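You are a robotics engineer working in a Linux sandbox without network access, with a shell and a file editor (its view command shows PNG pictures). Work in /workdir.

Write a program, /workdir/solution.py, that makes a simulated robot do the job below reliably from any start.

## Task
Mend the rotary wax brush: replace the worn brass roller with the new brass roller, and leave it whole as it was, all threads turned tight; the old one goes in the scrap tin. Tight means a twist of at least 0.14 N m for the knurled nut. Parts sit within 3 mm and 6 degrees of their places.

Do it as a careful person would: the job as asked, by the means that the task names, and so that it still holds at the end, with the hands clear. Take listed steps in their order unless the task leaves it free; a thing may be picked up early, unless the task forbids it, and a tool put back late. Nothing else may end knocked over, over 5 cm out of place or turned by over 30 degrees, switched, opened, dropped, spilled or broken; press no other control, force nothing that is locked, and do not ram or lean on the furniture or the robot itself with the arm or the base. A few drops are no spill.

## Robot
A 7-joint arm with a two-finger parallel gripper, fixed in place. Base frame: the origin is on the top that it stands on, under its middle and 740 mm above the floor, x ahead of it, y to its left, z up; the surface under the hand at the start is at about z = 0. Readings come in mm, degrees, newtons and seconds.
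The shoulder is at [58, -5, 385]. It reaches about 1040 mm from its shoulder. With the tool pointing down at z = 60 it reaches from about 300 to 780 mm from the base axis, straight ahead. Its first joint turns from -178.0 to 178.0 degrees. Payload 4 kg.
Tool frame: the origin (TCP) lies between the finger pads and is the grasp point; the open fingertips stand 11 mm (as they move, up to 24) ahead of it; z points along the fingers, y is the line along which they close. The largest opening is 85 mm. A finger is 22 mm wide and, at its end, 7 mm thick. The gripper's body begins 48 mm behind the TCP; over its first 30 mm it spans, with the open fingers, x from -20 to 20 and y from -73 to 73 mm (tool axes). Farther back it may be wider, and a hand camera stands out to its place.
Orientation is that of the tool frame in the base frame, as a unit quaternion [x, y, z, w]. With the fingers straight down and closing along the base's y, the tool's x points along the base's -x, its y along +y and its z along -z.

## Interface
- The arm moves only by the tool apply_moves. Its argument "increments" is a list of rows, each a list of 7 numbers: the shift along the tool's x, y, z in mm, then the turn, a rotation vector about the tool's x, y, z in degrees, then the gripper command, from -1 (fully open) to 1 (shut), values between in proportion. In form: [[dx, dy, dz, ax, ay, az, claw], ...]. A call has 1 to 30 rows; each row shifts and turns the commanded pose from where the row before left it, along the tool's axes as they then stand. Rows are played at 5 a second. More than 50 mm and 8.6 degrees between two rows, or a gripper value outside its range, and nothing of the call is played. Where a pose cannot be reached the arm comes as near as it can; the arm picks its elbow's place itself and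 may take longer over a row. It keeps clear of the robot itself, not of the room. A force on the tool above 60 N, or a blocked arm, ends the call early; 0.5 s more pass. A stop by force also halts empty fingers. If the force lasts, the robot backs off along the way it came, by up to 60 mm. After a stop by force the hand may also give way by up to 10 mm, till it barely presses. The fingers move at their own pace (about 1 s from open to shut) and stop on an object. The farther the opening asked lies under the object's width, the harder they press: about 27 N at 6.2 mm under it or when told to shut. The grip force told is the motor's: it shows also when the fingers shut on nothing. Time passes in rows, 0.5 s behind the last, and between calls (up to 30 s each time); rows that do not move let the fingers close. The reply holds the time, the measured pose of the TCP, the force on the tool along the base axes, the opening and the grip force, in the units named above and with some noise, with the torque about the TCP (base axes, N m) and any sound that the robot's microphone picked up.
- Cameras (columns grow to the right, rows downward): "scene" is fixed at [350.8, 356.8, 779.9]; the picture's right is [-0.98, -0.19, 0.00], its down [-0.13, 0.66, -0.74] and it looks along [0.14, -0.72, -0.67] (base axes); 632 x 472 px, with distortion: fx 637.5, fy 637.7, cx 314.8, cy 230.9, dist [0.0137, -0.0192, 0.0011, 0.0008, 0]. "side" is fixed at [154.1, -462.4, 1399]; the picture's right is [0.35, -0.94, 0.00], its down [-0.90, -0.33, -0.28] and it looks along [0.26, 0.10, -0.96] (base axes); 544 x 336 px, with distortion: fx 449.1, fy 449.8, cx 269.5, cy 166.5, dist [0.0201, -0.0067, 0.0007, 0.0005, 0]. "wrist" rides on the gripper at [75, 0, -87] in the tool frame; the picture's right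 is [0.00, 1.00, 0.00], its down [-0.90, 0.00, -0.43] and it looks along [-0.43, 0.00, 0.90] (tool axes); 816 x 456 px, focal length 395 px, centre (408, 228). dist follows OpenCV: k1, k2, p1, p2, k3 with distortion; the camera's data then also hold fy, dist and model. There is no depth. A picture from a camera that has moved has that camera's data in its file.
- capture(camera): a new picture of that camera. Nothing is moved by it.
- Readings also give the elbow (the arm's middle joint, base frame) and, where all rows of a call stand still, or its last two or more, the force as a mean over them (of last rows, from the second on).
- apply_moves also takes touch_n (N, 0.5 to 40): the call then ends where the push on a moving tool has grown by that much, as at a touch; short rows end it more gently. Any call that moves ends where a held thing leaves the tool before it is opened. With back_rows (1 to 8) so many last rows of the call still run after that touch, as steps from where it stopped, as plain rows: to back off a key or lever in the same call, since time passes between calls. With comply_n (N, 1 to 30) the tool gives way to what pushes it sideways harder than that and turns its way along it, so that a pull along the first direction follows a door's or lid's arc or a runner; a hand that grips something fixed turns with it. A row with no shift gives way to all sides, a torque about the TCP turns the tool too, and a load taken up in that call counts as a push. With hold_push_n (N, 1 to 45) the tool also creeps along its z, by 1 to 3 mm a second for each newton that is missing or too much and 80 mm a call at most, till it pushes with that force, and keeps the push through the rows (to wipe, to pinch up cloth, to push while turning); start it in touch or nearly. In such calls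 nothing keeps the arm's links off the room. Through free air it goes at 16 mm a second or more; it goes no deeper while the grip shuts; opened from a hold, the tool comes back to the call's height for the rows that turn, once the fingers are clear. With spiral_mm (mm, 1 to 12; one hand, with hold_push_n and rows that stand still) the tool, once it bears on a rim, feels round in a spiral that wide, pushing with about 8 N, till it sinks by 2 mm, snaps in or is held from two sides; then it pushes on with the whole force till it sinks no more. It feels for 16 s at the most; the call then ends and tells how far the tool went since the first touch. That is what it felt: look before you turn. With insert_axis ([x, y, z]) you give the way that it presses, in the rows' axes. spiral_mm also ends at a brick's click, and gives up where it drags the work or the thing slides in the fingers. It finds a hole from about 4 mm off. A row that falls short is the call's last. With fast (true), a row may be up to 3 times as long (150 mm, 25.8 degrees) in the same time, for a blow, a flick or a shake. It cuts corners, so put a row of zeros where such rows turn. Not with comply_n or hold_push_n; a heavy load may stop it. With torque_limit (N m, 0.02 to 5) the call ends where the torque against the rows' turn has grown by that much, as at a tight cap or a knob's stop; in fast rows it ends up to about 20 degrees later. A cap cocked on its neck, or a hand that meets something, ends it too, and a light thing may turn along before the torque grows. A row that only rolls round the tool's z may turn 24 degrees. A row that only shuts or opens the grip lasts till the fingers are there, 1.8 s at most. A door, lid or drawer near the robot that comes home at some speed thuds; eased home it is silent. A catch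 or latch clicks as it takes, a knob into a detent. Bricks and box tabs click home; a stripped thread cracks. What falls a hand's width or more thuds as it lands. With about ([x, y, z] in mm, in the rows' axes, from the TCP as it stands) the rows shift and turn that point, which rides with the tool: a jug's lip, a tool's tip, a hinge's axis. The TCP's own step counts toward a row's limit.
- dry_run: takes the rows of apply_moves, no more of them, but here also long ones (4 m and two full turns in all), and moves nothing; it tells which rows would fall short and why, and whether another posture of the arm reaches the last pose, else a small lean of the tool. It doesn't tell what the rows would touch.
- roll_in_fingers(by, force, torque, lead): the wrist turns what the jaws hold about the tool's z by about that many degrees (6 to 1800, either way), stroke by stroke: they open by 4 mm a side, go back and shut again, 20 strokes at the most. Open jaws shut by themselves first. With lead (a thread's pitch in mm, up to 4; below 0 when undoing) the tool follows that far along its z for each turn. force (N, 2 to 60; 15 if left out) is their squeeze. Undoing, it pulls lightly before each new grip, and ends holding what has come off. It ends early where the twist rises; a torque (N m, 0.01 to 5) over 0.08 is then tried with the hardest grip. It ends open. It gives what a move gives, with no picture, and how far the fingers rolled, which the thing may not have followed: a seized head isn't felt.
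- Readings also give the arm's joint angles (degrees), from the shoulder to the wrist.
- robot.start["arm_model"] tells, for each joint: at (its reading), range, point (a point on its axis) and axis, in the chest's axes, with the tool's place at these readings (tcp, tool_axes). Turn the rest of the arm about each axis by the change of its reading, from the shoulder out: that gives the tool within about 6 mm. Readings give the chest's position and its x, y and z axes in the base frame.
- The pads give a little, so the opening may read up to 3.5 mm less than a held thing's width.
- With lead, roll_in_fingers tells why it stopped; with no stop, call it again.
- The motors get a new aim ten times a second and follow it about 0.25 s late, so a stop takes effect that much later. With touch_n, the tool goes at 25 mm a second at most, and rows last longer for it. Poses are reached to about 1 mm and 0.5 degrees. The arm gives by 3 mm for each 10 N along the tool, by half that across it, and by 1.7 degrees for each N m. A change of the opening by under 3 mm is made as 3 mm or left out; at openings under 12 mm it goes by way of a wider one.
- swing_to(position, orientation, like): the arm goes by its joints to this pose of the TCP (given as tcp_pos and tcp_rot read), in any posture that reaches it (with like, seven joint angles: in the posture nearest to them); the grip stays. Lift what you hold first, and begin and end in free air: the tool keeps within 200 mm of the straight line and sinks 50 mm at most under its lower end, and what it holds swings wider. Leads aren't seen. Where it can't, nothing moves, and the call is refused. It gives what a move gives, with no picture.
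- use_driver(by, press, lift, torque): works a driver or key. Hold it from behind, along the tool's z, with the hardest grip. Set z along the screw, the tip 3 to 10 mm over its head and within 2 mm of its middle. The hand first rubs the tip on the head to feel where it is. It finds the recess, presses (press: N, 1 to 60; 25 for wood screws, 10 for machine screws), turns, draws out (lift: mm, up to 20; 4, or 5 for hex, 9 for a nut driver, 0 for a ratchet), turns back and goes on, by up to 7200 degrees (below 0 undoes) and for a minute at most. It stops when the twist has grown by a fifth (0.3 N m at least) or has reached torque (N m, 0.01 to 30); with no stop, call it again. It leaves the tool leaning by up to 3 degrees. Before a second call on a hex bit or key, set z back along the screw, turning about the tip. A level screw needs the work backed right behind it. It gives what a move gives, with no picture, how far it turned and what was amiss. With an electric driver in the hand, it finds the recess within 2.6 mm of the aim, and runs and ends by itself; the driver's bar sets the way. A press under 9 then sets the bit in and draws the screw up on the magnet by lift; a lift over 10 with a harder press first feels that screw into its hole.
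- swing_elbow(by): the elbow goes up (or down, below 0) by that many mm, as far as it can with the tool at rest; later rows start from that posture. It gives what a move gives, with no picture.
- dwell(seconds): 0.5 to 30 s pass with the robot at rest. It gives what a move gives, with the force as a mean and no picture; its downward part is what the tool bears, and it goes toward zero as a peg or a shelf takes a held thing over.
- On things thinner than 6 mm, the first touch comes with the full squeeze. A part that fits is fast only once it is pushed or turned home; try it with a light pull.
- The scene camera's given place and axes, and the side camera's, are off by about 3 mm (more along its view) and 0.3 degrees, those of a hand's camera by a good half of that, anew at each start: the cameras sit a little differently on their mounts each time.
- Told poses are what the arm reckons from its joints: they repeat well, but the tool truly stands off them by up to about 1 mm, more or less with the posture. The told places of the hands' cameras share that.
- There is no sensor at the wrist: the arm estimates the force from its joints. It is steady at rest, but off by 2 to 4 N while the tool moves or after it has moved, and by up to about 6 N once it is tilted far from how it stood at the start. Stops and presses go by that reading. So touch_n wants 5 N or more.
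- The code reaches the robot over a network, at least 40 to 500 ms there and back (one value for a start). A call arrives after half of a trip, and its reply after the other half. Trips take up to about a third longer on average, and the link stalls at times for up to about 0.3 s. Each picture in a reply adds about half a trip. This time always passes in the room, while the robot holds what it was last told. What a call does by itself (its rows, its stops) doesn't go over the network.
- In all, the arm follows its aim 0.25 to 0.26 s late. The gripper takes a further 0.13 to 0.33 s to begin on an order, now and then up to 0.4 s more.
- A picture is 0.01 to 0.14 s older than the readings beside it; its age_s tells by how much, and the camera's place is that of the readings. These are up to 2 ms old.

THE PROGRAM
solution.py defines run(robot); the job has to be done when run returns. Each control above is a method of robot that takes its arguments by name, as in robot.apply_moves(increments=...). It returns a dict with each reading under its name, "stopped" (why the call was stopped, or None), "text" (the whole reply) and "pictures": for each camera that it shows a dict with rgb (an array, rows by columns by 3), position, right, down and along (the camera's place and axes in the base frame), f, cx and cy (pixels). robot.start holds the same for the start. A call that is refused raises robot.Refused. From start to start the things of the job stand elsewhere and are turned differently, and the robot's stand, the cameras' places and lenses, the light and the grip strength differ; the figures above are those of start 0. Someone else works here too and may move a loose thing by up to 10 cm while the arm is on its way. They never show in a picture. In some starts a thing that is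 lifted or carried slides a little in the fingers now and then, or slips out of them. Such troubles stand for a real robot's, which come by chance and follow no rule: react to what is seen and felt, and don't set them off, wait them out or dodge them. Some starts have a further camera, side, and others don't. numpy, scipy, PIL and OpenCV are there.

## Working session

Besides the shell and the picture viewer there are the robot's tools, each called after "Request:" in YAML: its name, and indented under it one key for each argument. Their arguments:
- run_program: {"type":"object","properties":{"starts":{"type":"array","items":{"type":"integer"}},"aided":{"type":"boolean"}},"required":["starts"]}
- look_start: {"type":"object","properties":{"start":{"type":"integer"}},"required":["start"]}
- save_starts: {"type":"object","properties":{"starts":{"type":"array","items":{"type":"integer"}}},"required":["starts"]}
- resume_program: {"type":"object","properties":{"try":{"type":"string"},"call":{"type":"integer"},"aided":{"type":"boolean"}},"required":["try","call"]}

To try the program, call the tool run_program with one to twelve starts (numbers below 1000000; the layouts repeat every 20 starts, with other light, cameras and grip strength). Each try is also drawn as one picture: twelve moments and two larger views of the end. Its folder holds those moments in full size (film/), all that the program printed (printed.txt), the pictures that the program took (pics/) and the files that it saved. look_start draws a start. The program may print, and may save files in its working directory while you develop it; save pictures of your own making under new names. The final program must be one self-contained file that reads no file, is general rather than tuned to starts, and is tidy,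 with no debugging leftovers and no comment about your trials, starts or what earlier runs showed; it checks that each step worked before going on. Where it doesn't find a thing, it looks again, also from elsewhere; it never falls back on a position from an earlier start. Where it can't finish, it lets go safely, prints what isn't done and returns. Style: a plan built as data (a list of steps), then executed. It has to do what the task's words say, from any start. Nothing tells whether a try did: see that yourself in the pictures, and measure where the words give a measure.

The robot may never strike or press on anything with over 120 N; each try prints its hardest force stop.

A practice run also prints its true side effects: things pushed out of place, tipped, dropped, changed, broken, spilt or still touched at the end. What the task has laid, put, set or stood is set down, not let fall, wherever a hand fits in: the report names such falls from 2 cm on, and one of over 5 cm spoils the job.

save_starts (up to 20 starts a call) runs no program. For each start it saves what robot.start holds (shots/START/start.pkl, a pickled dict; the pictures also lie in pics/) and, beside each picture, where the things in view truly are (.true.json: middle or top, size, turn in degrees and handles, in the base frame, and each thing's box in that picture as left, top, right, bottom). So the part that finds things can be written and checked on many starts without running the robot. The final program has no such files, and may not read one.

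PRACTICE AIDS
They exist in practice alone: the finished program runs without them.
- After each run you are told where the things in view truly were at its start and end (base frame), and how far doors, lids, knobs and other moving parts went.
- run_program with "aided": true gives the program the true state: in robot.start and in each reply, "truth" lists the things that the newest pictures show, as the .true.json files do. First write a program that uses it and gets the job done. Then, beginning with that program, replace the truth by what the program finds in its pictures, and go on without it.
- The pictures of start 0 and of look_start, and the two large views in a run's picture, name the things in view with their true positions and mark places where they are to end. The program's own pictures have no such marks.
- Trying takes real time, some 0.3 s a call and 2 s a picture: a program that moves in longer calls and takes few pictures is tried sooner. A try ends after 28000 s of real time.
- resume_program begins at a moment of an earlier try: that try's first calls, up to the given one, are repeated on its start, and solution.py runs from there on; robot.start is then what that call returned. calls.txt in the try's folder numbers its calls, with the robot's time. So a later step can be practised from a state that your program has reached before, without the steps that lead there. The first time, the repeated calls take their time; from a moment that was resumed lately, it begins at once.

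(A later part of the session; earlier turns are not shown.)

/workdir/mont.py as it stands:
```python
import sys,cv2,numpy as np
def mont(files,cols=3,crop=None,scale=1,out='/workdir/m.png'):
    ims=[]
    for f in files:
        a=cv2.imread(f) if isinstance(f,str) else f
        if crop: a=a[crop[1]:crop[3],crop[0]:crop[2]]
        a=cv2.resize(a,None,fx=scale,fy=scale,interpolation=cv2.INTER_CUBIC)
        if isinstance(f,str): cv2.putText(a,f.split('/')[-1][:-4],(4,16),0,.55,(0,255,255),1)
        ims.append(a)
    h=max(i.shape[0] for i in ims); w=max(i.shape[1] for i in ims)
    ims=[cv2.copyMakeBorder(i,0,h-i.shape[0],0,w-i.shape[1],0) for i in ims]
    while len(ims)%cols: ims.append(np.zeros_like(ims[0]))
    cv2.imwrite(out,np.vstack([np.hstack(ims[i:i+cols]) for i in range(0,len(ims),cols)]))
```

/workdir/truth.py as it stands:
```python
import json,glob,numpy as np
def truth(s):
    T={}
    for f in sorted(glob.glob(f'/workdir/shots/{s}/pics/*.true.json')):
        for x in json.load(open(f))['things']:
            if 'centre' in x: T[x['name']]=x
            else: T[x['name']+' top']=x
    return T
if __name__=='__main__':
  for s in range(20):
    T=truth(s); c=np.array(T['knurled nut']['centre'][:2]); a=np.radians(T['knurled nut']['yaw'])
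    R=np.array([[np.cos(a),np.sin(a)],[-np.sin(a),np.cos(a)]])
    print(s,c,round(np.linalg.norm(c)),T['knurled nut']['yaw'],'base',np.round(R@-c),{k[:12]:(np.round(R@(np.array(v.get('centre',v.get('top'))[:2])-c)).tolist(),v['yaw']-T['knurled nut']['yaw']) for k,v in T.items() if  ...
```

```bash
cd /workdir; head -12 runs/005_start6/printed.txt | cut -c1-200; ls runs/005_start6/film; python3 -c "
from mont import *
import glob,pickle
d='runs/005_start6/'
mont([d+'t1s.png',d+'t1d.png','runs/004_start6/spacer_t_s.png',d+'t1.png'],2,None,1.2)
for f in ['runs/004_start6/nylon_above','runs/004_start6/spacer_on','runs/004_start6/spacer_on_s','runs/004_start6/spacer_t_s',d+'t1s']:
    print([ (x['centre'],x['yaw']) for x in pickle.load(open(f+'.pkl','rb'))['truth'] if 'nylon' in x['name']])
"
```

```text
 t 284.4 [375.2, -290.2, 280.5] F [-0.8, 1.7, -0.4] M [-0.24, -0.08, 0.13] open 70.7 0.0 q [-2.2, 36.9, 25.1, 96.8, 24.4, 66.2, -123.9] None ['stops so far: 1, the hardest at 67 N']
swing [ 0.43 -0.29  0.5 ] [ 0.02 -0.14 -0.08] [-0.8, 1.7, -0.4] [-0.24, -0.08, 0.13] 284.4
[0. 0. 0.] 2 0 [ 0.33 -0.29  0.1 ] [-0.06 -0.06 -0.19] [-0.8, 1.6, -0.5] [-0.25, -0.07, 0.13] 285.4
[50. 50.  0.] 2 0 [0.33 0.81 0.3 ] [-0.14 -0.05 -0.01] [-1.8, 1.2, 0.3] [-0.22, -0.35, 0.29] 286.4
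[0. 0. 0.] 3 0 [-0.07  0.41  0.3 ] [ 0.02 -0.14 -0.08] [-1.8, 0.8, 0.5] [-0.17, -0.38, 0.27] 287.6
[-50. -50.   0.] 2 0 [ 0.23 -0.09 -0.2 ] [ 0.16 -0.2  -0.1 ] [-0.5, 1.0, 0.3] [-0.12, 0.02, 0.23] 288.6
[0. 0. 0.] 3 0 [ 0.03  0.01 -0.2 ] [-0.08 -0.18 -0.04] [-0.6, 1.2, 0.5] [-0.11, -0.02, 0.2] 289.8
[  0.   0. -50.] 2 0 [-0.37 -0.09 -1.  ] [-0.2   0.   -0.17] [-0.7, -0.2, 2.4] [0.27, -0.27, 0.31] 290.8
[0. 0. 0.] 3 0 [-0.37  0.01 -0.5 ] [-0.08 -0.18 -0.04] [-0.8, -0.4, 2.2] [0.25, -0.29, 0.27] 292.0
[ 0.  0. 30.] 5 0 [ 0.23 -0.39  0.6 ] [-0.02 -0.16 -0.18] [-1.5, 0.8, 1.1] [-0.12, -0.31, 0.07] 293.6
[0. 0. 0.] 3 0 [-0.17 -0.49 -0.1 ] [-0.06 -0.06 -0.19] [-1.4, 0.9, 1.1] [-0.15, -0.3, 0.07] 294.8
[  0.   0. -30.] 15 0 [ 0.23 -0.09  0.1 ] [-0.06 -0.06 -0.19] [-1.1, 1.1, 2.6] [0.1, -0.33, 0.34] 298.4
00_216s.png
01_232s.png
02_245s.png
03_245s.png
04_259s.png
05_273s.png
06_288s.png
07_304s.png
08_320s.png
09_320s.png
10_327s.png
11_327s.png
[([372.0, -420.0, 27.0], 134.0)]
[([372.0, -420.0, 27.0], 134.0)]
[([372.0, -420.0, 27.0], 134.0)]
[([372.0, -420.0, 27.0], 134.0)]
[([300.0, -436.0, 27.0], -24.0)]
```

View /workdir/m.png

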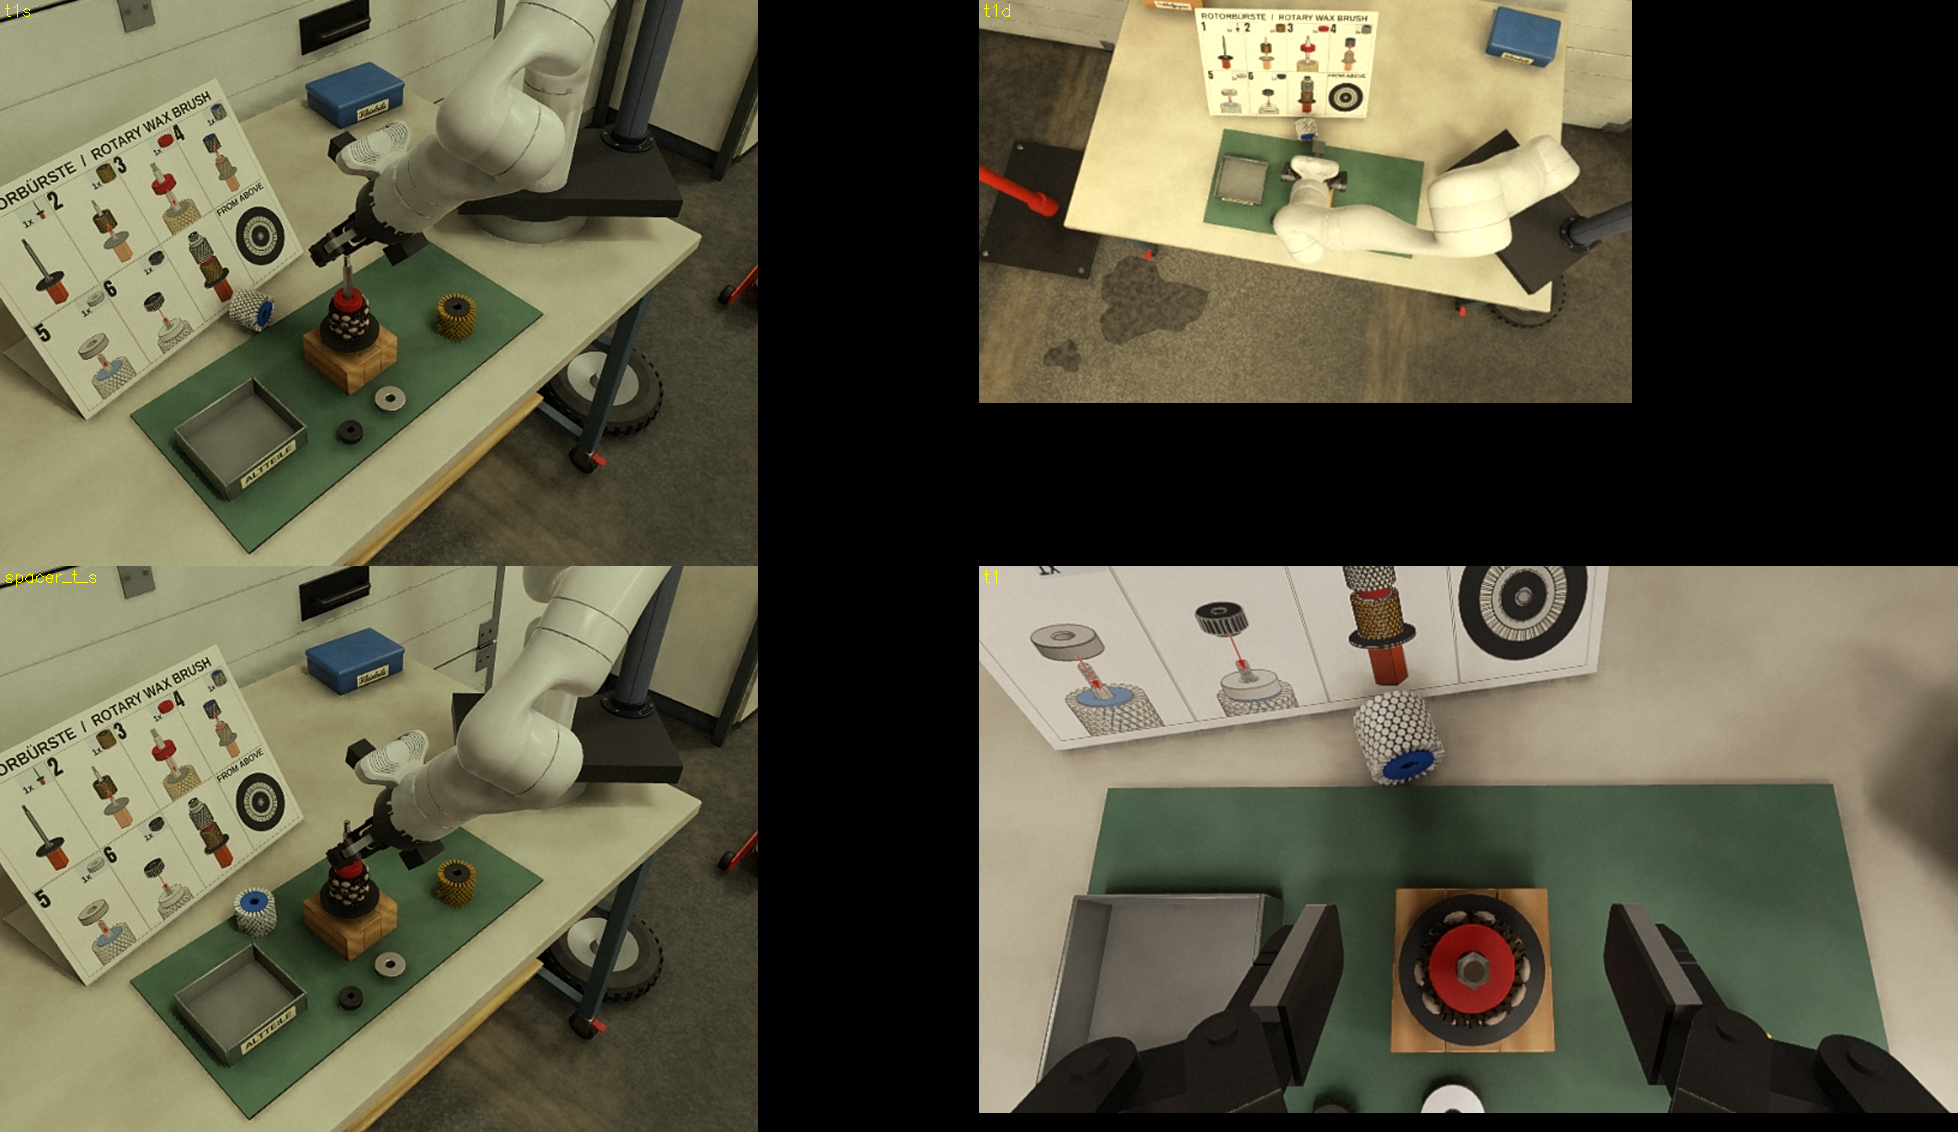

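```bash
cd /workdir; paste runs/004_start6/calls.txt runs/005_start6/calls.txt | sed -n '13,24p;50,75p' | column -t | cut -c1-120; wc -l runs/00[45]*/calls.txt; python3 -c "
from mont import *
import glob
mont(sorted(glob.glob('runs/005_start6/film/*.png'))[3:7],2,None,1)
"
```

```text
  83 runs/004_start6/calls.txt
 111 runs/005_start6/calls.txt
 194 totalbash: column: command not found
```

View /workdir/m.png

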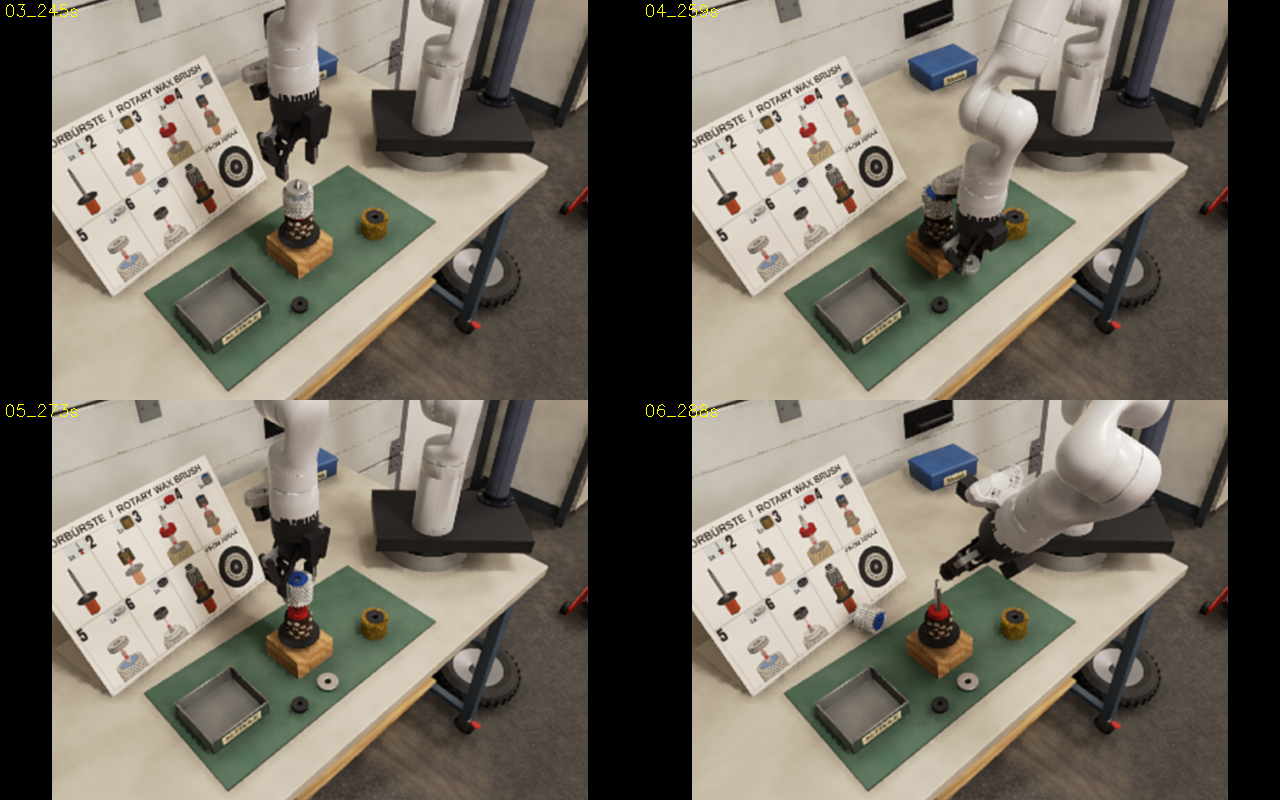

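```bash
cd /workdir; mkdir -p src; cat > src/10_view.py <<'E'
# ---------------------------------------------------------------- pictures

class View:
    """One picture with its camera; `shift` corrects the camera's told place."""

    def __init__(self, pic, shift=0.0):
        self.rgb = np.asarray(pic["rgb"], np.float32)
        self.eye = np.asarray(pic["position"], float) + shift
        self.axes = np.array([pic["right"], pic["down"], pic["along"]], float)
        self.focal = np.array([pic["f"], pic.get("fy", pic["f"])], float)
        self.middle = np.array([pic["cx"], pic["cy"]], float) - 0.5
        self.dist = np.asarray(pic.get("dist", np.zeros(5)), float)

    def project(self, points):
        cam = (np.asarray(points, float) - self.eye) @ self.axes.T
        depth = np.maximum(cam[..., 2], 1e-3)
        x, y = np.clip(cam[..., 0] / depth, -2, 2), np.clip(cam[..., 1] / depth, -2, 2)
        k1, k2, p1, p2, k3 = self.dist
        r2 = x * x + y * y
        gain = np.maximum(1 + r2 * (k1 + r2 * (k2 + r2 * k3)), 0.7)
        u = x * gain + 2 * p1 * x * y + p2 * (r2 + 2 * x * x)
        v = y * gain + p1 * (r2 + 2 * y * y) + 2 * p2 * x * y
        return np.stack([u, v], -1) * self.focal + self.middle

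    def sample(self, points):
        """Colours at a 2-D array of points, and whether each lies in the picture."""
        px = self.project(points).astype(np.float32)
        rows, cols = self.rgb.shape[:2]
        seen = (px[..., 0] > 1) & (px[..., 0] < cols - 2) & (px[..., 1] > 1) & (px[..., 1] < rows - 2)
        return cv2.remap(self.rgb, px, None, cv2.INTER_LINEAR, borderMode=cv2.BORDER_REPLICATE), seen

    def from_above(self, centre, half, z, step):
        """The level plane at height z as a map: its points, colours and what is seen."""
        span = np.arange(-half, half + step / 2, step)
        x, y = np.meshgrid(centre[0] + span, centre[1] + span)
        points = np.stack([x, y, np.full_like(x, z)], -1)
        return (points, *self.sample(points))

    def around(self, centre, radii, angles):
        """Colours on level circles, one row for each angle."""
        spokes = np.stack([np.cos(angles), np.sin(angles), 0 * angles], -1)
        return self.sample(centre + spokes[:, None, :] * np.asarray(radii)[..., None])

    def at_height(self, point, z):
        """Where the line of sight through a point has the height z."""
        return self.eye + (point - self.eye) * (z - self.eye[2]) / (point[2] - self.eye[2])
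E
cat > v1.py <<'E'
import numpy as np,cv2,pickle
exec(open('src/10_view.py').read())
from mont import mont
d='runs/004_start6/'
c=np.array([374.77,-289.91])
L=[('runs/003_start6/n1',c,198.5),('runs/003_start6/n0',c,198.5),(d+'collar_grip',c,183),(d+'nylon_grip',c,173),(d+'nylon_above',(372,-420),49),(d+'spacer_t',c,129),('runs/002_start6/new100',(310,-141),49),('runs/005_start6/t1',c,176)]
ims=[]
for f,xy,z in L:
    V=View(pickle.load(open(f+'.pkl','rb'))['pic'])
    P,im,ok=V.from_above(xy,30,z,0.125)
    im=(255*(im/255)**.7).astype(np.uint8)[::-1,:,::-1].copy()
    for k in range(0,481,40): cv2.line(im,(k,236),(k,244),(0,255,255)); cv2.line(im,(236,k),(244,k),(0,255,255))
    ims.append(im)
mont(ims,4)
E
python3 v1.py
```

```text
(no output)
```

View /workdir/m.png

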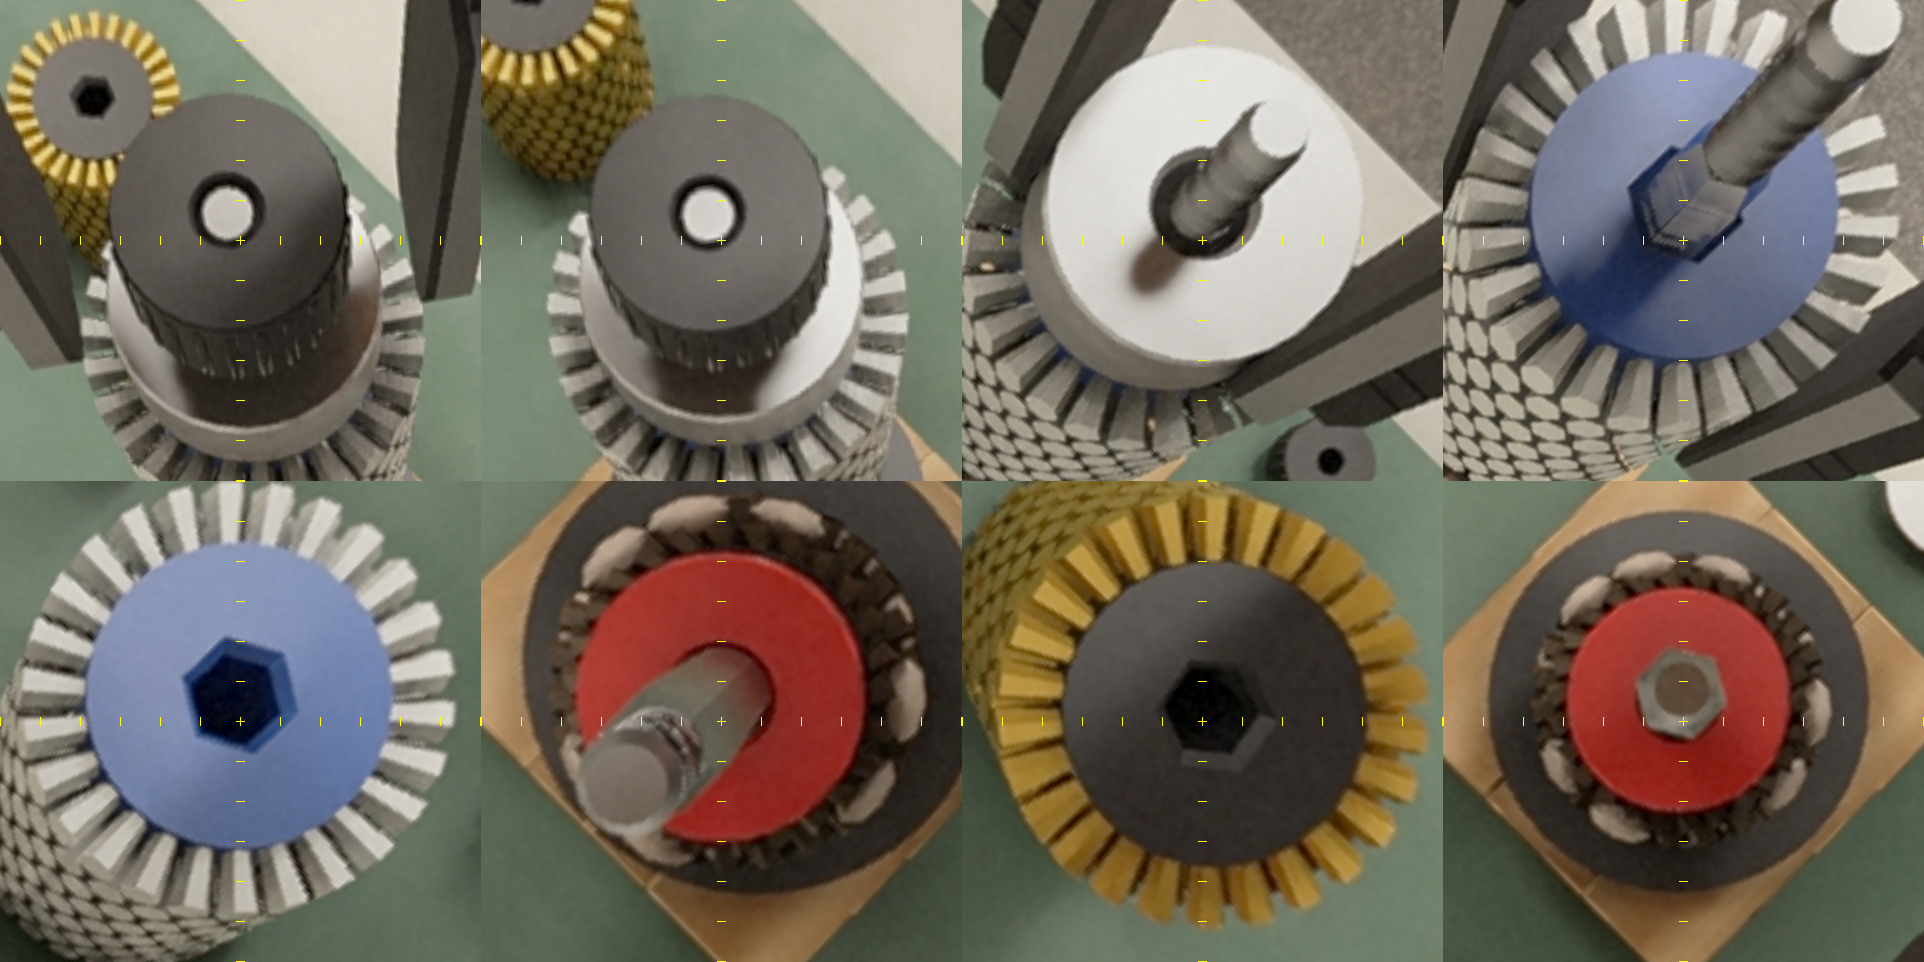

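```bash
cd /workdir; cat > src/00_head.py <<'E'
"""Replace the worn brass roller of a rotary wax brush.

The brush stands upright in a block on a green work board. Its hexagon shaft carries, from
below, the brass roller, a spacer, the nylon roller, a collar and a knurled nut. The parts
come off one by one and wait on the board, the worn roller goes into the tin, and the stack
is built up again on the new roller. The shaft is longer than the fingers, so the hand leans
for everything but the nut; the wrist camera then looks straight down on what it holds.

Lengths are in mm and angles in degrees, in the base frame unless said otherwise.
"""
from dataclasses import dataclass

import cv2
import numpy as np
from scipy.spatial.transform import Rotation


@dataclass(frozen=True)
class Part:
    name: str
    width: float
    height: float
    seat: float      # height of its underside on the brush
    rim: float       # radius of its flat top face
    bore: float      # radius of its round bore; 0 for a hexagon
    colour: str
    lean: float      # of the hand that grips it


LEAN = 40.0
NUT = Part("knurled nut", 30, 15, 183.5, 14.7, 4.6, "plain", 0.0)
COLLAR = Part("clamp collar", 40, 10, 173, 19.7, 6.9, "plain", LEAN)
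NYLON = Part("nylon roller", 54, 44, 129, 19.0, 0, "blue", LEAN)
SPACER = Part("spacer", 36, 12, 117, 17.8, 6.7, "red", LEAN)
WORN = Part("worn brass roller", 54, 44, 73, 19.0, 0, "plain", LEAN)
NEW = Part("new brass roller", 54, 44, 73, 19.0, 0, "brass", LEAN)

BOARD, BOARD_TOP = (540, 260), 5.0
TIN, TIN_FLOOR, TIN_RIM = (118, 108), 9.0, 40.0
BLOCK_HALF, BLOCK_TOP = 45.0, 53.0
SHAFT_TOP, HEX_TOP = 198.0, 176.0
SHAFT_FLAT, BORE_FLATS = 5.0, (5.4, 6.7)     # from the axis to a hexagon's flats
PITCH, TIGHT, TWIST = 1.25, 0.14, 0.25       # the nut's thread; twists in N m
UP = np.array([0.0, 0.0, 1.0])


class Trouble(Exception):
    """A step did not work."""


class Lost(Trouble):
    """The part has left the fingers."""


def wrap(angle, period=360.0):
    return (angle + period / 2) % period - period / 2


def level(angle):
    """The level unit vector at this heading."""
    return np.array([np.cos(np.radians(angle)), np.sin(np.radians(angle)), 0.0])


def at(point, z):
    return np.array([point[0], point[1], z], float)


def apart(a, b):
    return float(np.hypot(a[0] - b[0], a[1] - b[1]))


E
cat > src/20_vision.py <<'E'


def greenness(rgb):
    """1 where a colour is the board's green, 0 where it is not."""
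    r, g, b = np.moveaxis(np.log(rgb + 6.0), -1, 0)
    return np.clip((g - r - 0.12) / 0.12, 0, 1) * np.clip((g - b + 0.02) / 0.06, 0, 1)


def edge_field(rgb, seen):
    """Edges as complex numbers: strength from 0 to 1, at twice the angle of their normal."""
    tone = cv2.GaussianBlur(np.log(rgb + 12.0), (0, 0), 0.8)
    slope = cv2.Sobel(tone, -1, 1, 0, scale=0.125) + 1j * cv2.Sobel(tone, -1, 0, 1, scale=0.125)
    field = (slope * slope).mean(-1)
    inside = cv2.erode(seen.astype(np.uint8), np.ones((5, 5), np.uint8))
    return inside * field / (np.abs(field) + 0.03 ** 2)


def correlate(image, kernel):
    return cv2.filter2D(image.astype(np.float32), -1, kernel.astype(np.float32),
                        borderType=cv2.BORDER_CONSTANT)


def follows(field, outline):
    """How well the edges round each place follow an outline, given like an edge field."""
    outline = outline / np.abs(outline).sum()
    return correlate(field.real, outline.real) + correlate(field.imag, outline.imag)


def patch(half, step):
    """Offsets from a kernel's middle, as complex numbers."""
    span = np.arange(-np.ceil(half / step), np.ceil(half / step) + 1) * step
    return span[None, :] + 1j * span[:, None]


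def find_board(views):
    """The middle of the green board and the heading of its length, or None."""
    step, green = 6.0, 0.0
    for view in views:
        points, rgb, seen = view.from_above((0, 0), 1020, BOARD_TOP, step)
        green = np.maximum(green, greenness(rgb) * seen)
    offsets, best = patch(340, step), (0.0, None, None)
    for heading in np.arange(0, 180, 1.5):
        turned = offsets * np.exp(-1j * np.radians(heading))
        outside = np.maximum(np.abs(turned.real) - BOARD[0] / 2, np.abs(turned.imag) - BOARD[1] / 2)
        kernel = np.where(outside < 0, 1.0, -1.0 * (outside < 30))
        score = correlate(green, kernel / (outside < 0).sum())
        if score.max() > best[0]:
            best = (score.max(), points[np.unravel_index(score.argmax(), score.shape)], heading)
    return best[1:] if best[0] > 0.55 else None


def find_tin(view, near, within):
    """The middle of the tin's rim and the heading of its length, or None."""
    step = 2.0
    points, rgb, seen = view.from_above(near, within + 90, TIN_RIM, step)
    field, offsets, best = edge_field(rgb, seen), patch(86, step), (0.0, None, None)
    inner = (np.abs(offsets) < 42).astype(float)
    allowed = correlate(np.maximum(greenness(rgb), ~seen), inner / inner.sum()) < 0.15
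    allowed &= np.linalg.norm(points - at(near, TIN_RIM), axis=-1) <= within
    for heading in np.arange(0, 180, 3.0):
        turn = np.exp(1j * np.radians(heading))
        du, dv = np.abs((offsets / turn).real) - TIN[0] / 2, np.abs((offsets / turn).imag) - TIN[1] / 2
        outline = np.exp(-(np.maximum(du, dv) / step) ** 2) * np.where(du > dv, 1, -1) * turn ** 2
        score = follows(field, outline) * allowed
        if score.max() > best[0]:
            best = (score.max(), points[np.unravel_index(score.argmax(), score.shape)], heading)
    return best[1:] if best[0] > 0.5 else None


def colour_of(view, centre, part):
    """Names the colour of a round face by the face itself and the bristles round it."""
    angles = np.linspace(0, 2 * np.pi, 90, endpoint=False)
    face, _ = view.around(centre, np.linspace(0.55, 0.85, 4) * part.rim, angles)
    ring, _ = view.around(centre, part.rim + np.arange(2.0, 6.0), angles)
    r, g, b = np.median(face.reshape(-1, 3), axis=0) + 4
    brass = (ring[..., 0] > 1.8 * ring[..., 2] + 8) & (ring[..., 1] > 1.5 * ring[..., 2] + 6)
    if r > 1.5 * max(g, b):
        return "red"
    if b > 1.25 * r and b > 1.12 * g:
        return "blue"
    if greenness(np.array([r, g, b])) > 0.9:
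        return "green"
    return "brass" if brass.mean() > 0.4 and part.bore == 0 else "plain"


def radial_edges(view, centre, radii, angles):
    """Edge strength across level circles, one row for each angle."""
    outer, seen = view.around(centre, radii + 0.2, angles)
    inner, _ = view.around(centre, radii - 0.2, angles)
    return np.linalg.norm(np.sqrt(outer + 4) - np.sqrt(inner + 4), axis=-1) * seen


def fit_face(view, part, centre, play=1.5):
    """Fits the circles of a part's level top face. Gives its middle, the height taken from
    how large it looks, and the share of its outline that was found."""
    angles = np.linspace(0, 2 * np.pi, 96, endpoint=False)
    circles = [r for r in (part.rim, part.bore) if r]
    model = np.vstack([np.column_stack([np.cos(angles), np.sin(angles), 0 * angles + r / part.rim])
                       for r in circles])
    offsets, rows = np.arange(-80, 81) * 0.1, np.arange(len(model))

    def edges():
        return np.vstack([radial_edges(view, centre, np.abs(r + offsets), angles) for r in circles])

    def moved(change):
        return view.eye + (centre + at(change, 0) - view.eye) / (1 + change[2] / part.rim)

    table = edges()
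    table = table / (table + 0.5 * np.median(table.max(axis=1)) + 0.1)
    span = np.linspace(-play, play, 2 * int(play / 0.25) + 1)
    trials = np.stack(np.meshgrid(span, span, np.arange(-1.25, 1.3, 0.25)), -1).reshape(-1, 3)
    columns = np.clip(np.rint(trials @ model.T / 0.1).astype(int) + 80, 0, 160)
    centre = moved(trials[table[rows, columns].sum(axis=1).argmax()])
    for window in (0.8, 0.6, 0.5):
        table = edges()
        peak = np.clip((table * np.exp(-0.5 * (offsets / window) ** 2)).argmax(axis=1), 4, 156)
        near = peak[:, None] + np.arange(-4, 5)
        mass = table[rows[:, None], near] ** 2 + 1e-9
        error, strength = (mass * offsets[near]).sum(1) / mass.sum(1), table[rows, peak]
        change = np.zeros(3)
        for _ in range(5):
            weight = strength / (strength + 0.4) / (1 + ((error - model @ change) / 0.2) ** 2) + 1e-6
            change = np.linalg.lstsq(model * weight[:, None], error * weight, rcond=None)[0]
        centre = moved(change)
    return centre, float(np.mean((np.abs(error - model @ change) < 0.35) & (strength > 0.12)))


def find_faces(view, part, near, within):
    """Where the part's top face may be, at the height of `near`; the likeliest first."""
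    step = float(np.clip((view.eye[2] - near[2]) / 400, 0.6, 1.2))
    points, rgb, seen = view.from_above(near, within + part.rim + 5, near[2], step)
    field, offsets = edge_field(rgb, seen), patch(part.rim + 4, step)

    def ring(radius, blur):
        return follows(field, np.exp(-((np.abs(offsets) - radius) / blur) ** 2 + 2j * np.angle(offsets)))

    score = 0.6 * ring(part.rim, 1.0) + 0.4 * ring(part.bore or 6.3, 1.0)
    score *= np.linalg.norm(points - near, axis=-1) <= within
    peaks = np.argwhere((score == cv2.dilate(score, np.ones((15, 15)))) & (score > 0.36))
    peaks = sorted(map(tuple, peaks), key=lambda peak: -score[peak])[:8]
    return [points[p] for p in peaks if colour_of(view, points[p], part) == part.colour]


def find_face(view, part, near, within):
    """The middle of the part's top face, or None."""
    for guess in find_faces(view, part, near, within):
        centre, share = fit_face(view, part, guess)
        if share > 0.5 and abs(centre[2] - near[2]) < 0.07 * (view.eye[2] - near[2]):
            return centre
    return None


def hexagon_turn(view, centre, flats):
    """The heading of a hexagon's flats, from 0 to 60, and how clearly it stands out."""
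    angles = np.arange(0, 360, 2.0)
    turns, score = np.arange(0, 60, 0.5), []
    radii = np.arange(3.5, 9.5, 0.05)
    table = radial_edges(view, centre, radii, np.radians(angles))
    table = table / (table + 0.5 * np.median(table.max(axis=1)) + 1e-3)
    for turn in turns:
        outline = 1 / np.cos(np.radians(wrap(angles - turn, 60)))
        score.append(sum(max(table[np.arange(len(angles)), np.searchsorted(radii, (flat + d) * outline)].mean()
                             for d in (-0.2, 0, 0.2)) for flat in flats) / len(flats))
    score = np.array(score) - np.mean(score)
    return float(np.angle(score @ np.exp(6j * np.radians(turns)), deg=True) / 6 % 60), float(score.max())
E
cat > v2.py <<'E'
import pickle,time,sys
for f in ['00_head','10_view','20_vision']: exec(open(f'src/{f}.py').read())
from truth import truth
for s in range(20):
    d=pickle.load(open(f'shots/{s}/start.pkl','rb')); T=truth(s)['knurled nut']
    out=[]
    for cams in (['scene'],['side']):
        t=time.time(); r=find_board([View(d['pictures'][c]) for c in cams])
        out.append(None if r is None else (np.round(r[0][:2]-T['centre'][:2]).tolist(),wrap(r[1]-T['yaw'],180)))
    print(s,out,round(time.time()-t,2))
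d='runs/004_start6/'
c=np.array([374.77,-289.91])
L=[('runs/003_start6/n1',NUT,c,198.5),('runs/003_start6/n0',NUT,c,198.5),('runs/002_start6/a240',NUT,c,198.5),('runs/002_start6/a330',NUT,c,198.5),(d+'nut_above',NUT,(502,-283),20),(d+'collar_grip',COLLAR,c,183),(d+'collar_held',COLLAR,c,220),(d+'collar_above',COLLAR,(447,-234),15),(d+'nylon_grip',NYLON,c,173),(d+'nylon_above',NYLON,(372,-420),49),(d+'spacer_t',SPACER,c,129),('runs/002_start6/new100',NEW,(310,-141),49),('runs/002_start6/a330',NEW,(310,-141),49),('runs/005_start6/t1',SPACER,c,129)]
for f,p,xy,z in L:
    V=View(pickle.load(open(f+'.pkl','rb'))['pic']); t=time.time()
    g=find_faces(V,p,at(xy,z),120)
    r=[fit_face(V,p,x) for x in g]
    print(f,p.name,[(np.round(x-at(xy,z),2).tolist(),np.round(V.at_height(x,z)-at(xy,z),2)[:2].tolist(),round(sh,2)) for x,sh in r],[hexagon_turn(V,r[0][0],BORE_FLATS)] if not p.bore and r else '',round(time.time()-t,2))
print(hexagon_turn(V,V.at_height(r[0][0],176),[5.0]))
print(find_tin(View(pickle.load(open('runs/002_start6/leaf2.pkl','rb'))['pic']),c,300))
E
python3 v2.py
```

```text
0 [([-9.0, 2.0], np.float64(0.0)), ([-3.0, -4.0], np.float64(0.0))] 0.72
1 [([2.0, 8.0], np.float64(0.0)), ([2.0, 2.0], np.float64(0.0))] 0.71
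2 [None, None] 0.7
3 [([4.0, 1.0], np.float64(0.0)), ([4.0, 1.0], np.float64(0.0))] 0.68
4 [([11.0, -4.0], np.float64(0.0)), ([-1.0, -4.0], np.float64(0.0))] 0.74
5 [None, None] 0.64
6 [([-3.0, -4.0], np.float64(0.0)), None] 0.67
7 [([2.0, 2.0], np.float64(0.0)), ([2.0, -4.0], np.float64(0.0))] 0.65
8 [None, ([-4.0, -2.0], np.float64(0.0))] 0.65
9 [([6.0, -3.0], np.float64(0.0)), ([-6.0, 3.0], np.float64(0.0))] 0.64
10 [([40.0, -34.0], np.float64(0.0)), ([4.0, -4.0], np.float64(0.0))] 0.68
11 [None, ([-1.0, -2.0], np.float64(0.0))] 0.68
12 [([2.0, 0.0], np.float64(0.0)), ([-4.0, 0.0], np.float64(0.0))] 0.66
13 [None, ([-1.0, -4.0], np.float64(0.0))] 0.66
14 [([-8.0, -4.0], np.float64(0.0)), ([-2.0, 2.0], np.float64(0.0))] 0.6
15 [([3.0, 2.0], np.float64(0.0)), ([15.0, -16.0], np.float64(0.0))] 0.56
16 [([4.0, -4.0], np.float64(0.0)), ([-2.0, 2.0], np.float64(0.0))] 0.63
17 [([-6.0, 4.0], np.float64(0.0)), ([-6.0, -2.0], np.float64(0.0))] 0.62
18 [([5.0, -4.0], np.float64(0.0)), ([5.0, -4.0], np.float64(0.0))] 0.65
19 [([-3.0, 3.0], np.float64(0.0)), ([-3.0, 3.0], np.float64(0.0))] 0.63
runs/003_start6/n1 knurled nut [([-1.52, 3.28, 0.74], [-1.64, 3.84], 0.9)]  0.13
runs/003_start6/n0 knurled nut [([-1.66, 3.25, 0.37], [-1.7, 3.47], 0.93)]  0.13
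runs/002_start6/a240 knurled nut [([1.72, 3.1, 0.18], [1.83, 3.1], 0.79), ([-4.99, -1.27, -6.49], [-8.37, -1.17], 0.59)]  0.14
runs/002_start6/a330 knurled nut [([2.12, 2.71, -0.83], [1.82, 2.71], 0.93)]  0.11
runs/004_start6/nut_above knurled nut [([0.51, 3.72, -0.85], [0.19, 3.38], 0.97), ([-6.66, -4.46, -0.22], [-6.73, -4.54], 0.54)]  0.13
runs/004_start6/collar_grip clamp collar [([0.17, 4.35, 0.4], [0.38, 4.57], 0.95), ([-28.03, -26.42, -4.63], [-29.15, -27.51], 0.63)]  0.15
runs/004_start6/collar_held clamp collar [([0.47, 3.87, -0.17], [0.38, 3.78], 0.94)]  0.13
runs/004_start6/collar_above clamp collar [([0.21, 2.69, 1.91], [0.75, 3.22], 0.99)]  0.13
runs/004_start6/nylon_grip nylon roller []  0.1
runs/004_start6/nylon_above nylon roller [([-0.61, 2.8, 1.01], [-0.18, 3.24], 0.93)] [(12.88912545248913, 0.07478561997413635)] 0.13
runs/004_start6/spacer_t spacer [([0.24, 3.36, 2.61], [-0.02, 3.11], 0.85)]  0.12
runs/002_start6/new100 new brass roller [([1.29, 1.11, 0.59], [1.52, 0.89], 0.99)] [(24.121731182248652, 0.035012900829315186)] 0.13
runs/002_start6/a330 new brass roller [([1.4, 1.64, -0.32], [1.39, 1.51], 0.9)] [(24.54983744809429, 0.029848933219909668)] 0.07
runs/005_start6/t1 spacer [([-0.37, 3.12, 3.71], [-0.36, 3.17], 0.73)]  0.12
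(29.890121367161225, 0.007538348436355591)
(array([ 514.77, -417.91,   40.  ]), np.float64(135.0))
```

```bash
cd /workdir; cat > v3.py <<'E'
import pickle,time,sys
for f in ['00_head','10_view','20_vision']: exec(open(f'src/{f}.py').read())
from truth import truth
for s in range(20):
    d=pickle.load(open(f'shots/{s}/start.pkl','rb')); T=truth(s)['knurled nut']; c=np.array(T['centre']); u=level(T['yaw']); v=level(T['yaw']+90)
    o=[]
    for cam in ['scene','side','wrist']:
        V=View(d['pictures'][cam]); a,b=np.meshgrid(np.arange(-260,260,5),np.arange(-120,120,5))
        rgb,seen=V.sample(at(c,5)+a[...,None]*u+b[...,None]*v)
        if seen.mean()<.3: o.append('-'); continue
        px=rgb[seen]; l=np.log(px+6); k=(l[:,1]-l[:,0]); px=px[k>np.percentile(k,40)]
        m=np.median(px,0); flat=V.rgb.reshape(-1,3); br=flat.sum(1); w=np.median(flat[(br>np.percentile(br,60))&(flat.max(1)<250)],0)
        lm=np.log(m+6); lw=np.log(w+6)
        o.append(f'{m.astype(int)} gr {lm[1]-lm[0]:.2f} gb {lm[1]-lm[2]:.2f} | wb gr {lm[1]-lm[0]-lw[1]+lw[0]:.2f} gb {lm[1]-lm[2]-lw[1]+lw[2]:.2f}')
    print(s,*o,sep='   ')
E
python3 v3.py
```

```text
0   [ 98 132 110] gr 0.28 gb 0.17 | wb gr 0.28 gb 0.12   [119 150 130] gr 0.22 gb 0.14 | wb gr 0.24 gb 0.09   [105 135 116] gr 0.24 gb 0.15 | wb gr 0.25 gb 0.08
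1   [ 85 118  98] gr 0.31 gb 0.18 | wb gr 0.28 gb 0.16   [ 81 107  86] gr 0.26 gb 0.20 | wb gr 0.28 gb 0.12   -
2   [65 77 60] gr 0.17 gb 0.23 | wb gr 0.23 gb 0.11   [74 88 70] gr 0.15 gb 0.20 | wb gr 0.24 gb 0.09   [77 94 77] gr 0.18 gb 0.19 | wb gr 0.25 gb 0.08
3   [ 84 111  96] gr 0.26 gb 0.14 | wb gr 0.29 gb 0.10   [ 90 117 103] gr 0.25 gb 0.12 | wb gr 0.27 gb 0.08   [ 93 127 113] gr 0.29 gb 0.11 | wb gr 0.28 gb 0.08
4   [ 83 111  96] gr 0.28 gb 0.14 | wb gr 0.27 gb 0.13   [ 96 123 107] gr 0.23 gb 0.14 | wb gr 0.27 gb 0.09   [101 130 112] gr 0.24 gb 0.14 | wb gr 0.27 gb 0.06
5   [101 123 104] gr 0.19 gb 0.16 | wb gr 0.23 gb 0.10   [105 131 115] gr 0.21 gb 0.13 | wb gr 0.23 gb 0.09   [112 145 127] gr 0.24 gb 0.12 | wb gr 0.25 gb 0.06
6   [70 91 58] gr 0.24 gb 0.40 | wb gr 0.25 gb 0.15   [104 126  81] gr 0.18 gb 0.41 | wb gr 0.25 gb 0.12   [71 87 67] gr 0.18 gb 0.23 | wb gr 0.24 gb 0.11
7   [ 96 134 115] gr 0.32 gb 0.15 | wb gr 0.29 gb 0.12   [ 94 127 108] gr 0.28 gb 0.15 | wb gr 0.28 gb 0.12   [109 138 118] gr 0.22 gb 0.14 | wb gr 0.25 gb 0.09
8   [100 123 101] gr 0.20 gb 0.19 | wb gr 0.28 gb 0.11   [ 88 117 103] gr 0.27 gb 0.12 | wb gr 0.27 gb 0.10   [133 162 139] gr 0.19 gb 0.15 | wb gr 0.24 gb 0.07
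9   [ 77 106  99] gr 0.31 gb 0.07 | wb gr 0.27 gb 0.10   [63 88 80] gr 0.31 gb 0.09 | wb gr 0.29 gb 0.10   [56 80 71] gr 0.32 gb 0.10 | wb gr 0.34 gb 0.07
10   [ 89 119 107] gr 0.27 gb 0.10 | wb gr 0.30 gb 0.07   [ 75 105  95] gr 0.31 gb 0.09 | wb gr 0.30 gb 0.08   [ 78 100  91] gr 0.23 gb 0.09 | wb gr 0.28 gb 0.07
11   [ 93 120 101] gr 0.24 gb 0.17 | wb gr 0.26 gb 0.10   [106 139 123] gr 0.25 gb 0.12 | wb gr 0.25 gb 0.10   [116 144 123] gr 0.20 gb 0.15 | wb gr 0.23 gb 0.09
12   [ 86 117  98] gr 0.29 gb 0.17 | wb gr 0.30 gb 0.12   [ 74 100  83] gr 0.28 gb 0.18 | wb gr 0.29 gb 0.11   [ 99 132 114] gr 0.27 gb 0.14 | wb gr 0.27 gb 0.08
13   [102 129  98] gr 0.22 gb 0.25 | wb gr 0.26 gb 0.14   [106 135 109] gr 0.23 gb 0.20 | wb gr 0.26 gb 0.13   [105 133 104] gr 0.22 gb 0.23 | wb gr 0.23 gb 0.12
14   [101 136 119] gr 0.28 gb 0.13 | wb gr 0.27 gb 0.09   [ 89 118 102] gr 0.27 gb 0.14 | wb gr 0.27 gb 0.10   [108 146 127] gr 0.29 gb 0.13 | wb gr 0.29 gb 0.09
15   [ 94 126 107] gr 0.27 gb 0.15 | wb gr 0.27 gb 0.10   [ 97 126 111] gr 0.25 gb 0.12 | wb gr 0.26 gb 0.10   [109 139 118] gr 0.22 gb 0.15 | wb gr 0.21 gb 0.08
16   [ 92 132 122] gr 0.34 gb 0.08 | wb gr 0.29 gb 0.09   [ 85 120 109] gr 0.33 gb 0.10 | wb gr 0.30 gb 0.08   [ 90 126 113] gr 0.31 gb 0.10 | wb gr 0.18 gb 0.02
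17   [111 142 116] gr 0.23 gb 0.19 | wb gr 0.26 gb 0.13   [100 128 107] gr 0.23 gb 0.17 | wb gr 0.25 gb 0.12   [109 135 113] gr 0.20 gb 0.17 | wb gr 0.23 gb 0.10
18   [ 99 136 125] gr 0.30 gb 0.07 | wb gr 0.26 gb 0.08   [ 99 136 123] gr 0.30 gb 0.09 | wb gr 0.26 gb 0.08   [ 97 133 120] gr 0.30 gb 0.10 | wb gr 0.20 gb 0.05
19   [ 76 105  85] gr 0.30 gb 0.20 | wb gr 0.29 gb 0.10   [ 77 105  84] gr 0.29 gb 0.21 | wb gr 0.29 gb 0.10   [ 89 114  92] gr 0.23 gb 0.20 | wb gr 0.26 gb 0.10
```

```bash
cd /workdir; python3 - <<'E'
import re
s=open('src/10_view.py').read()
s=s.replace('''    """One picture with its camera; `shift` corrects the camera's told place."""

    def __init__(self, pic, shift=0.0):
        self.rgb = np.asarray(pic["rgb"], np.float32)
''','''    """One picture with its camera. `shift` corrects the camera's told place and `cast` its
    colours; with no cast given, the picture's light surfaces count as grey."""

    def __init__(self, pic, shift=0.0, cast=None):
        rgb = np.asarray(pic["rgb"], np.float32)
        if cast is None:
            pixels = rgb[::4, ::4].reshape(-1, 3)
            pixels = pixels[pixels.max(axis=1) <= max(250, np.median(pixels.max(axis=1)))]
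            light = pixels.sum(axis=1)
            cast = np.median(pixels[light >= np.percentile(light, 80)], axis=0) + 1
            cast = cast / cast.mean()
        self.rgb, self.cast = rgb / cast, cast
''')
open('src/10_view.py','w').write(s)
s=open('src/20_vision.py').read()
s=s.replace("np.clip((g - r - 0.12) / 0.12, 0, 1) * np.clip((g - b + 0.02) / 0.06, 0, 1)","np.clip((g - r - 0.09) / 0.08, 0, 1) * np.clip((g - b + 0.03) / 0.05, 0, 1)")
i=s.index('def hexagon_turn')
s=s[:i]+'''def hexagon_turn(view, centre):
    """The heading of the flats of a hexagon bore, from 0 to 60, and how clear it is."""
    step = 0.15
    _, rgb, _ = view.from_above(centre, 12, centre[2], step)
    tone = cv2.GaussianBlur(np.sqrt(rgb + 4).sum(axis=-1), (0, 0), 0.35 / step)
    slope = cv2.Sobel(tone, -1, 1, 0) + 1j * cv2.Sobel(tone, -1, 0, 1)
    offsets = patch(12, step)
    weight = np.abs(slope) ** 2 * (np.abs(np.abs(offsets) - 6.5) < 2.2)
    vote = (weight * np.exp(6j * np.angle(slope))).sum() / (weight.sum() + 1e-9)
    return float(np.angle(vote, deg=True) / 6 % 60), float(abs(vote))
'''
s=s.replace("SHAFT_FLAT","")
open('src/20_vision.py','w').write(s)
s=open('src/00_head.py').read()
s=re.sub(r"SHAFT_FLAT.*\n","",s)
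open('src/00_head.py','w').write(s)
s=open('v2.py').read().replace(',BORE_FLATS','').replace(',[5.0]','').replace("(d+'nylon_grip',NYLON,c,173)","(d+'nylon_on',NYLON,c,173)")
s=s.replace("V=View(pickle.load(open(f+'.pkl','rb'))['pic'])","V=View(pickle.load(open(f+'.pkl','rb'))['pic'],0,View(pickle.load(open('runs/002_start6/a330.pkl','rb'))['pic']).cast)")
open('v2.py','w').write(s)
E
python3 v2.py | sed 's/np.float64//g'
```

```text
0 [([-9.0, 2.0], (0.0)), ([-3.0, -4.0], (0.0))] 0.7
1 [([2.0, 8.0], (0.0)), ([2.0, 2.0], (0.0))] 0.61
2 [([-15.0, 8.0], (0.0)), ([-3.0, 2.0], (0.0))] 0.64
3 [([10.0, -5.0], (0.0)), ([4.0, 1.0], (0.0))] 0.64
4 [([11.0, -4.0], (0.0)), ([-1.0, 2.0], (0.0))] 0.67
5 [([-7.0, 8.0], (0.0)), ([-7.0, 2.0], (0.0))] 0.63
6 [([-3.0, -4.0], (0.0)), ([-3.0, 2.0], (0.0))] 0.67
7 [([2.0, 2.0], (0.0)), ([2.0, -4.0], (0.0))] 0.64
8 [([-4.0, -2.0], (0.0)), ([-4.0, -2.0], (0.0))] 0.68
9 [([6.0, -3.0], (0.0)), ([0.0, -3.0], (0.0))] 0.66
10 [([40.0, -34.0], (0.0)), ([4.0, -4.0], (0.0))] 0.58
11 [([-1.0, 4.0], (0.0)), ([-1.0, -2.0], (0.0))] 0.6
12 [([2.0, 0.0], (0.0)), ([-4.0, 0.0], (0.0))] 0.66
13 [([-1.0, 2.0], (0.0)), ([-1.0, -4.0], (0.0))] 0.66
14 [([-8.0, -4.0], (0.0)), ([-2.0, 2.0], (0.0))] 0.65
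15 [([3.0, 2.0], (0.0)), ([9.0, -10.0], (0.0))] 0.65
16 [([4.0, -4.0], (0.0)), ([-2.0, 2.0], (0.0))] 0.52
17 [([-6.0, 4.0], (0.0)), ([-6.0, -2.0], (0.0))] 0.64
18 [([5.0, -4.0], (0.0)), ([5.0, -4.0], (0.0))] 0.65
19 [([-3.0, 3.0], (0.0)), ([-3.0, 3.0], (0.0))] 0.64
runs/003_start6/n1 knurled nut [([-1.52, 3.28, 0.74], [-1.64, 3.84], 0.9)]  0.12
runs/003_start6/n0 knurled nut [([-1.67, 3.25, 0.37], [-1.71, 3.47], 0.93)]  0.1
runs/002_start6/a240 knurled nut [([1.71, 3.1, 0.2], [1.83, 3.1], 0.79), ([-5.05, -1.26, -6.34], [-8.36, -1.16], 0.59)]  0.12
runs/002_start6/a330 knurled nut [([2.2, 2.71, -1.03], [1.84, 2.7], 0.93), ([-73.29, 82.79, -16.72], [-73.44, 77.06], 0.64)]  0.13
runs/004_start6/nut_above knurled nut [([0.51, 3.72, -0.85], [0.19, 3.38], 0.97), ([-6.74, -4.56, -0.01], [-6.74, -4.56], 0.56)]  0.12
runs/004_start6/collar_grip clamp collar [([0.17, 4.35, 0.4], [0.38, 4.57], 0.95), ([-28.06, -26.44, -4.55], [-29.16, -27.51], 0.61)]  0.15
runs/004_start6/collar_held clamp collar [([0.47, 3.87, -0.17], [0.38, 3.78], 0.95)]  0.12
runs/004_start6/collar_above clamp collar [([0.2, 2.69, 1.92], [0.75, 3.22], 0.99)]  0.12
runs/004_start6/nylon_on nylon roller []  0.1
runs/004_start6/nylon_above nylon roller [([-0.6, 2.81, 1.0], [-0.17, 3.25], 0.92)] [(13.40460205078125, 0.7837677597999573)] 0.12
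runs/004_start6/spacer_t spacer [([0.24, 3.36, 2.59], [-0.01, 3.11], 0.85)]  0.11
runs/002_start6/new100 new brass roller [([1.27, 1.12, 0.63], [1.51, 0.89], 1.0)] [(25.230329513549805, 0.6830980777740479)] 0.11
runs/002_start6/a330 new brass roller [([1.42, 1.59, -0.18], [1.41, 1.52], 0.9)] [(25.19294548034668, 0.7216631770133972)] 0.06
runs/005_start6/t1 spacer [([-0.37, 3.13, 3.72], [-0.36, 3.17], 0.73)]  0.12
(16.84130859375, 0.5240371227264404)
(array([ 514.77, -417.91,   40.  ]), (135.0))
```

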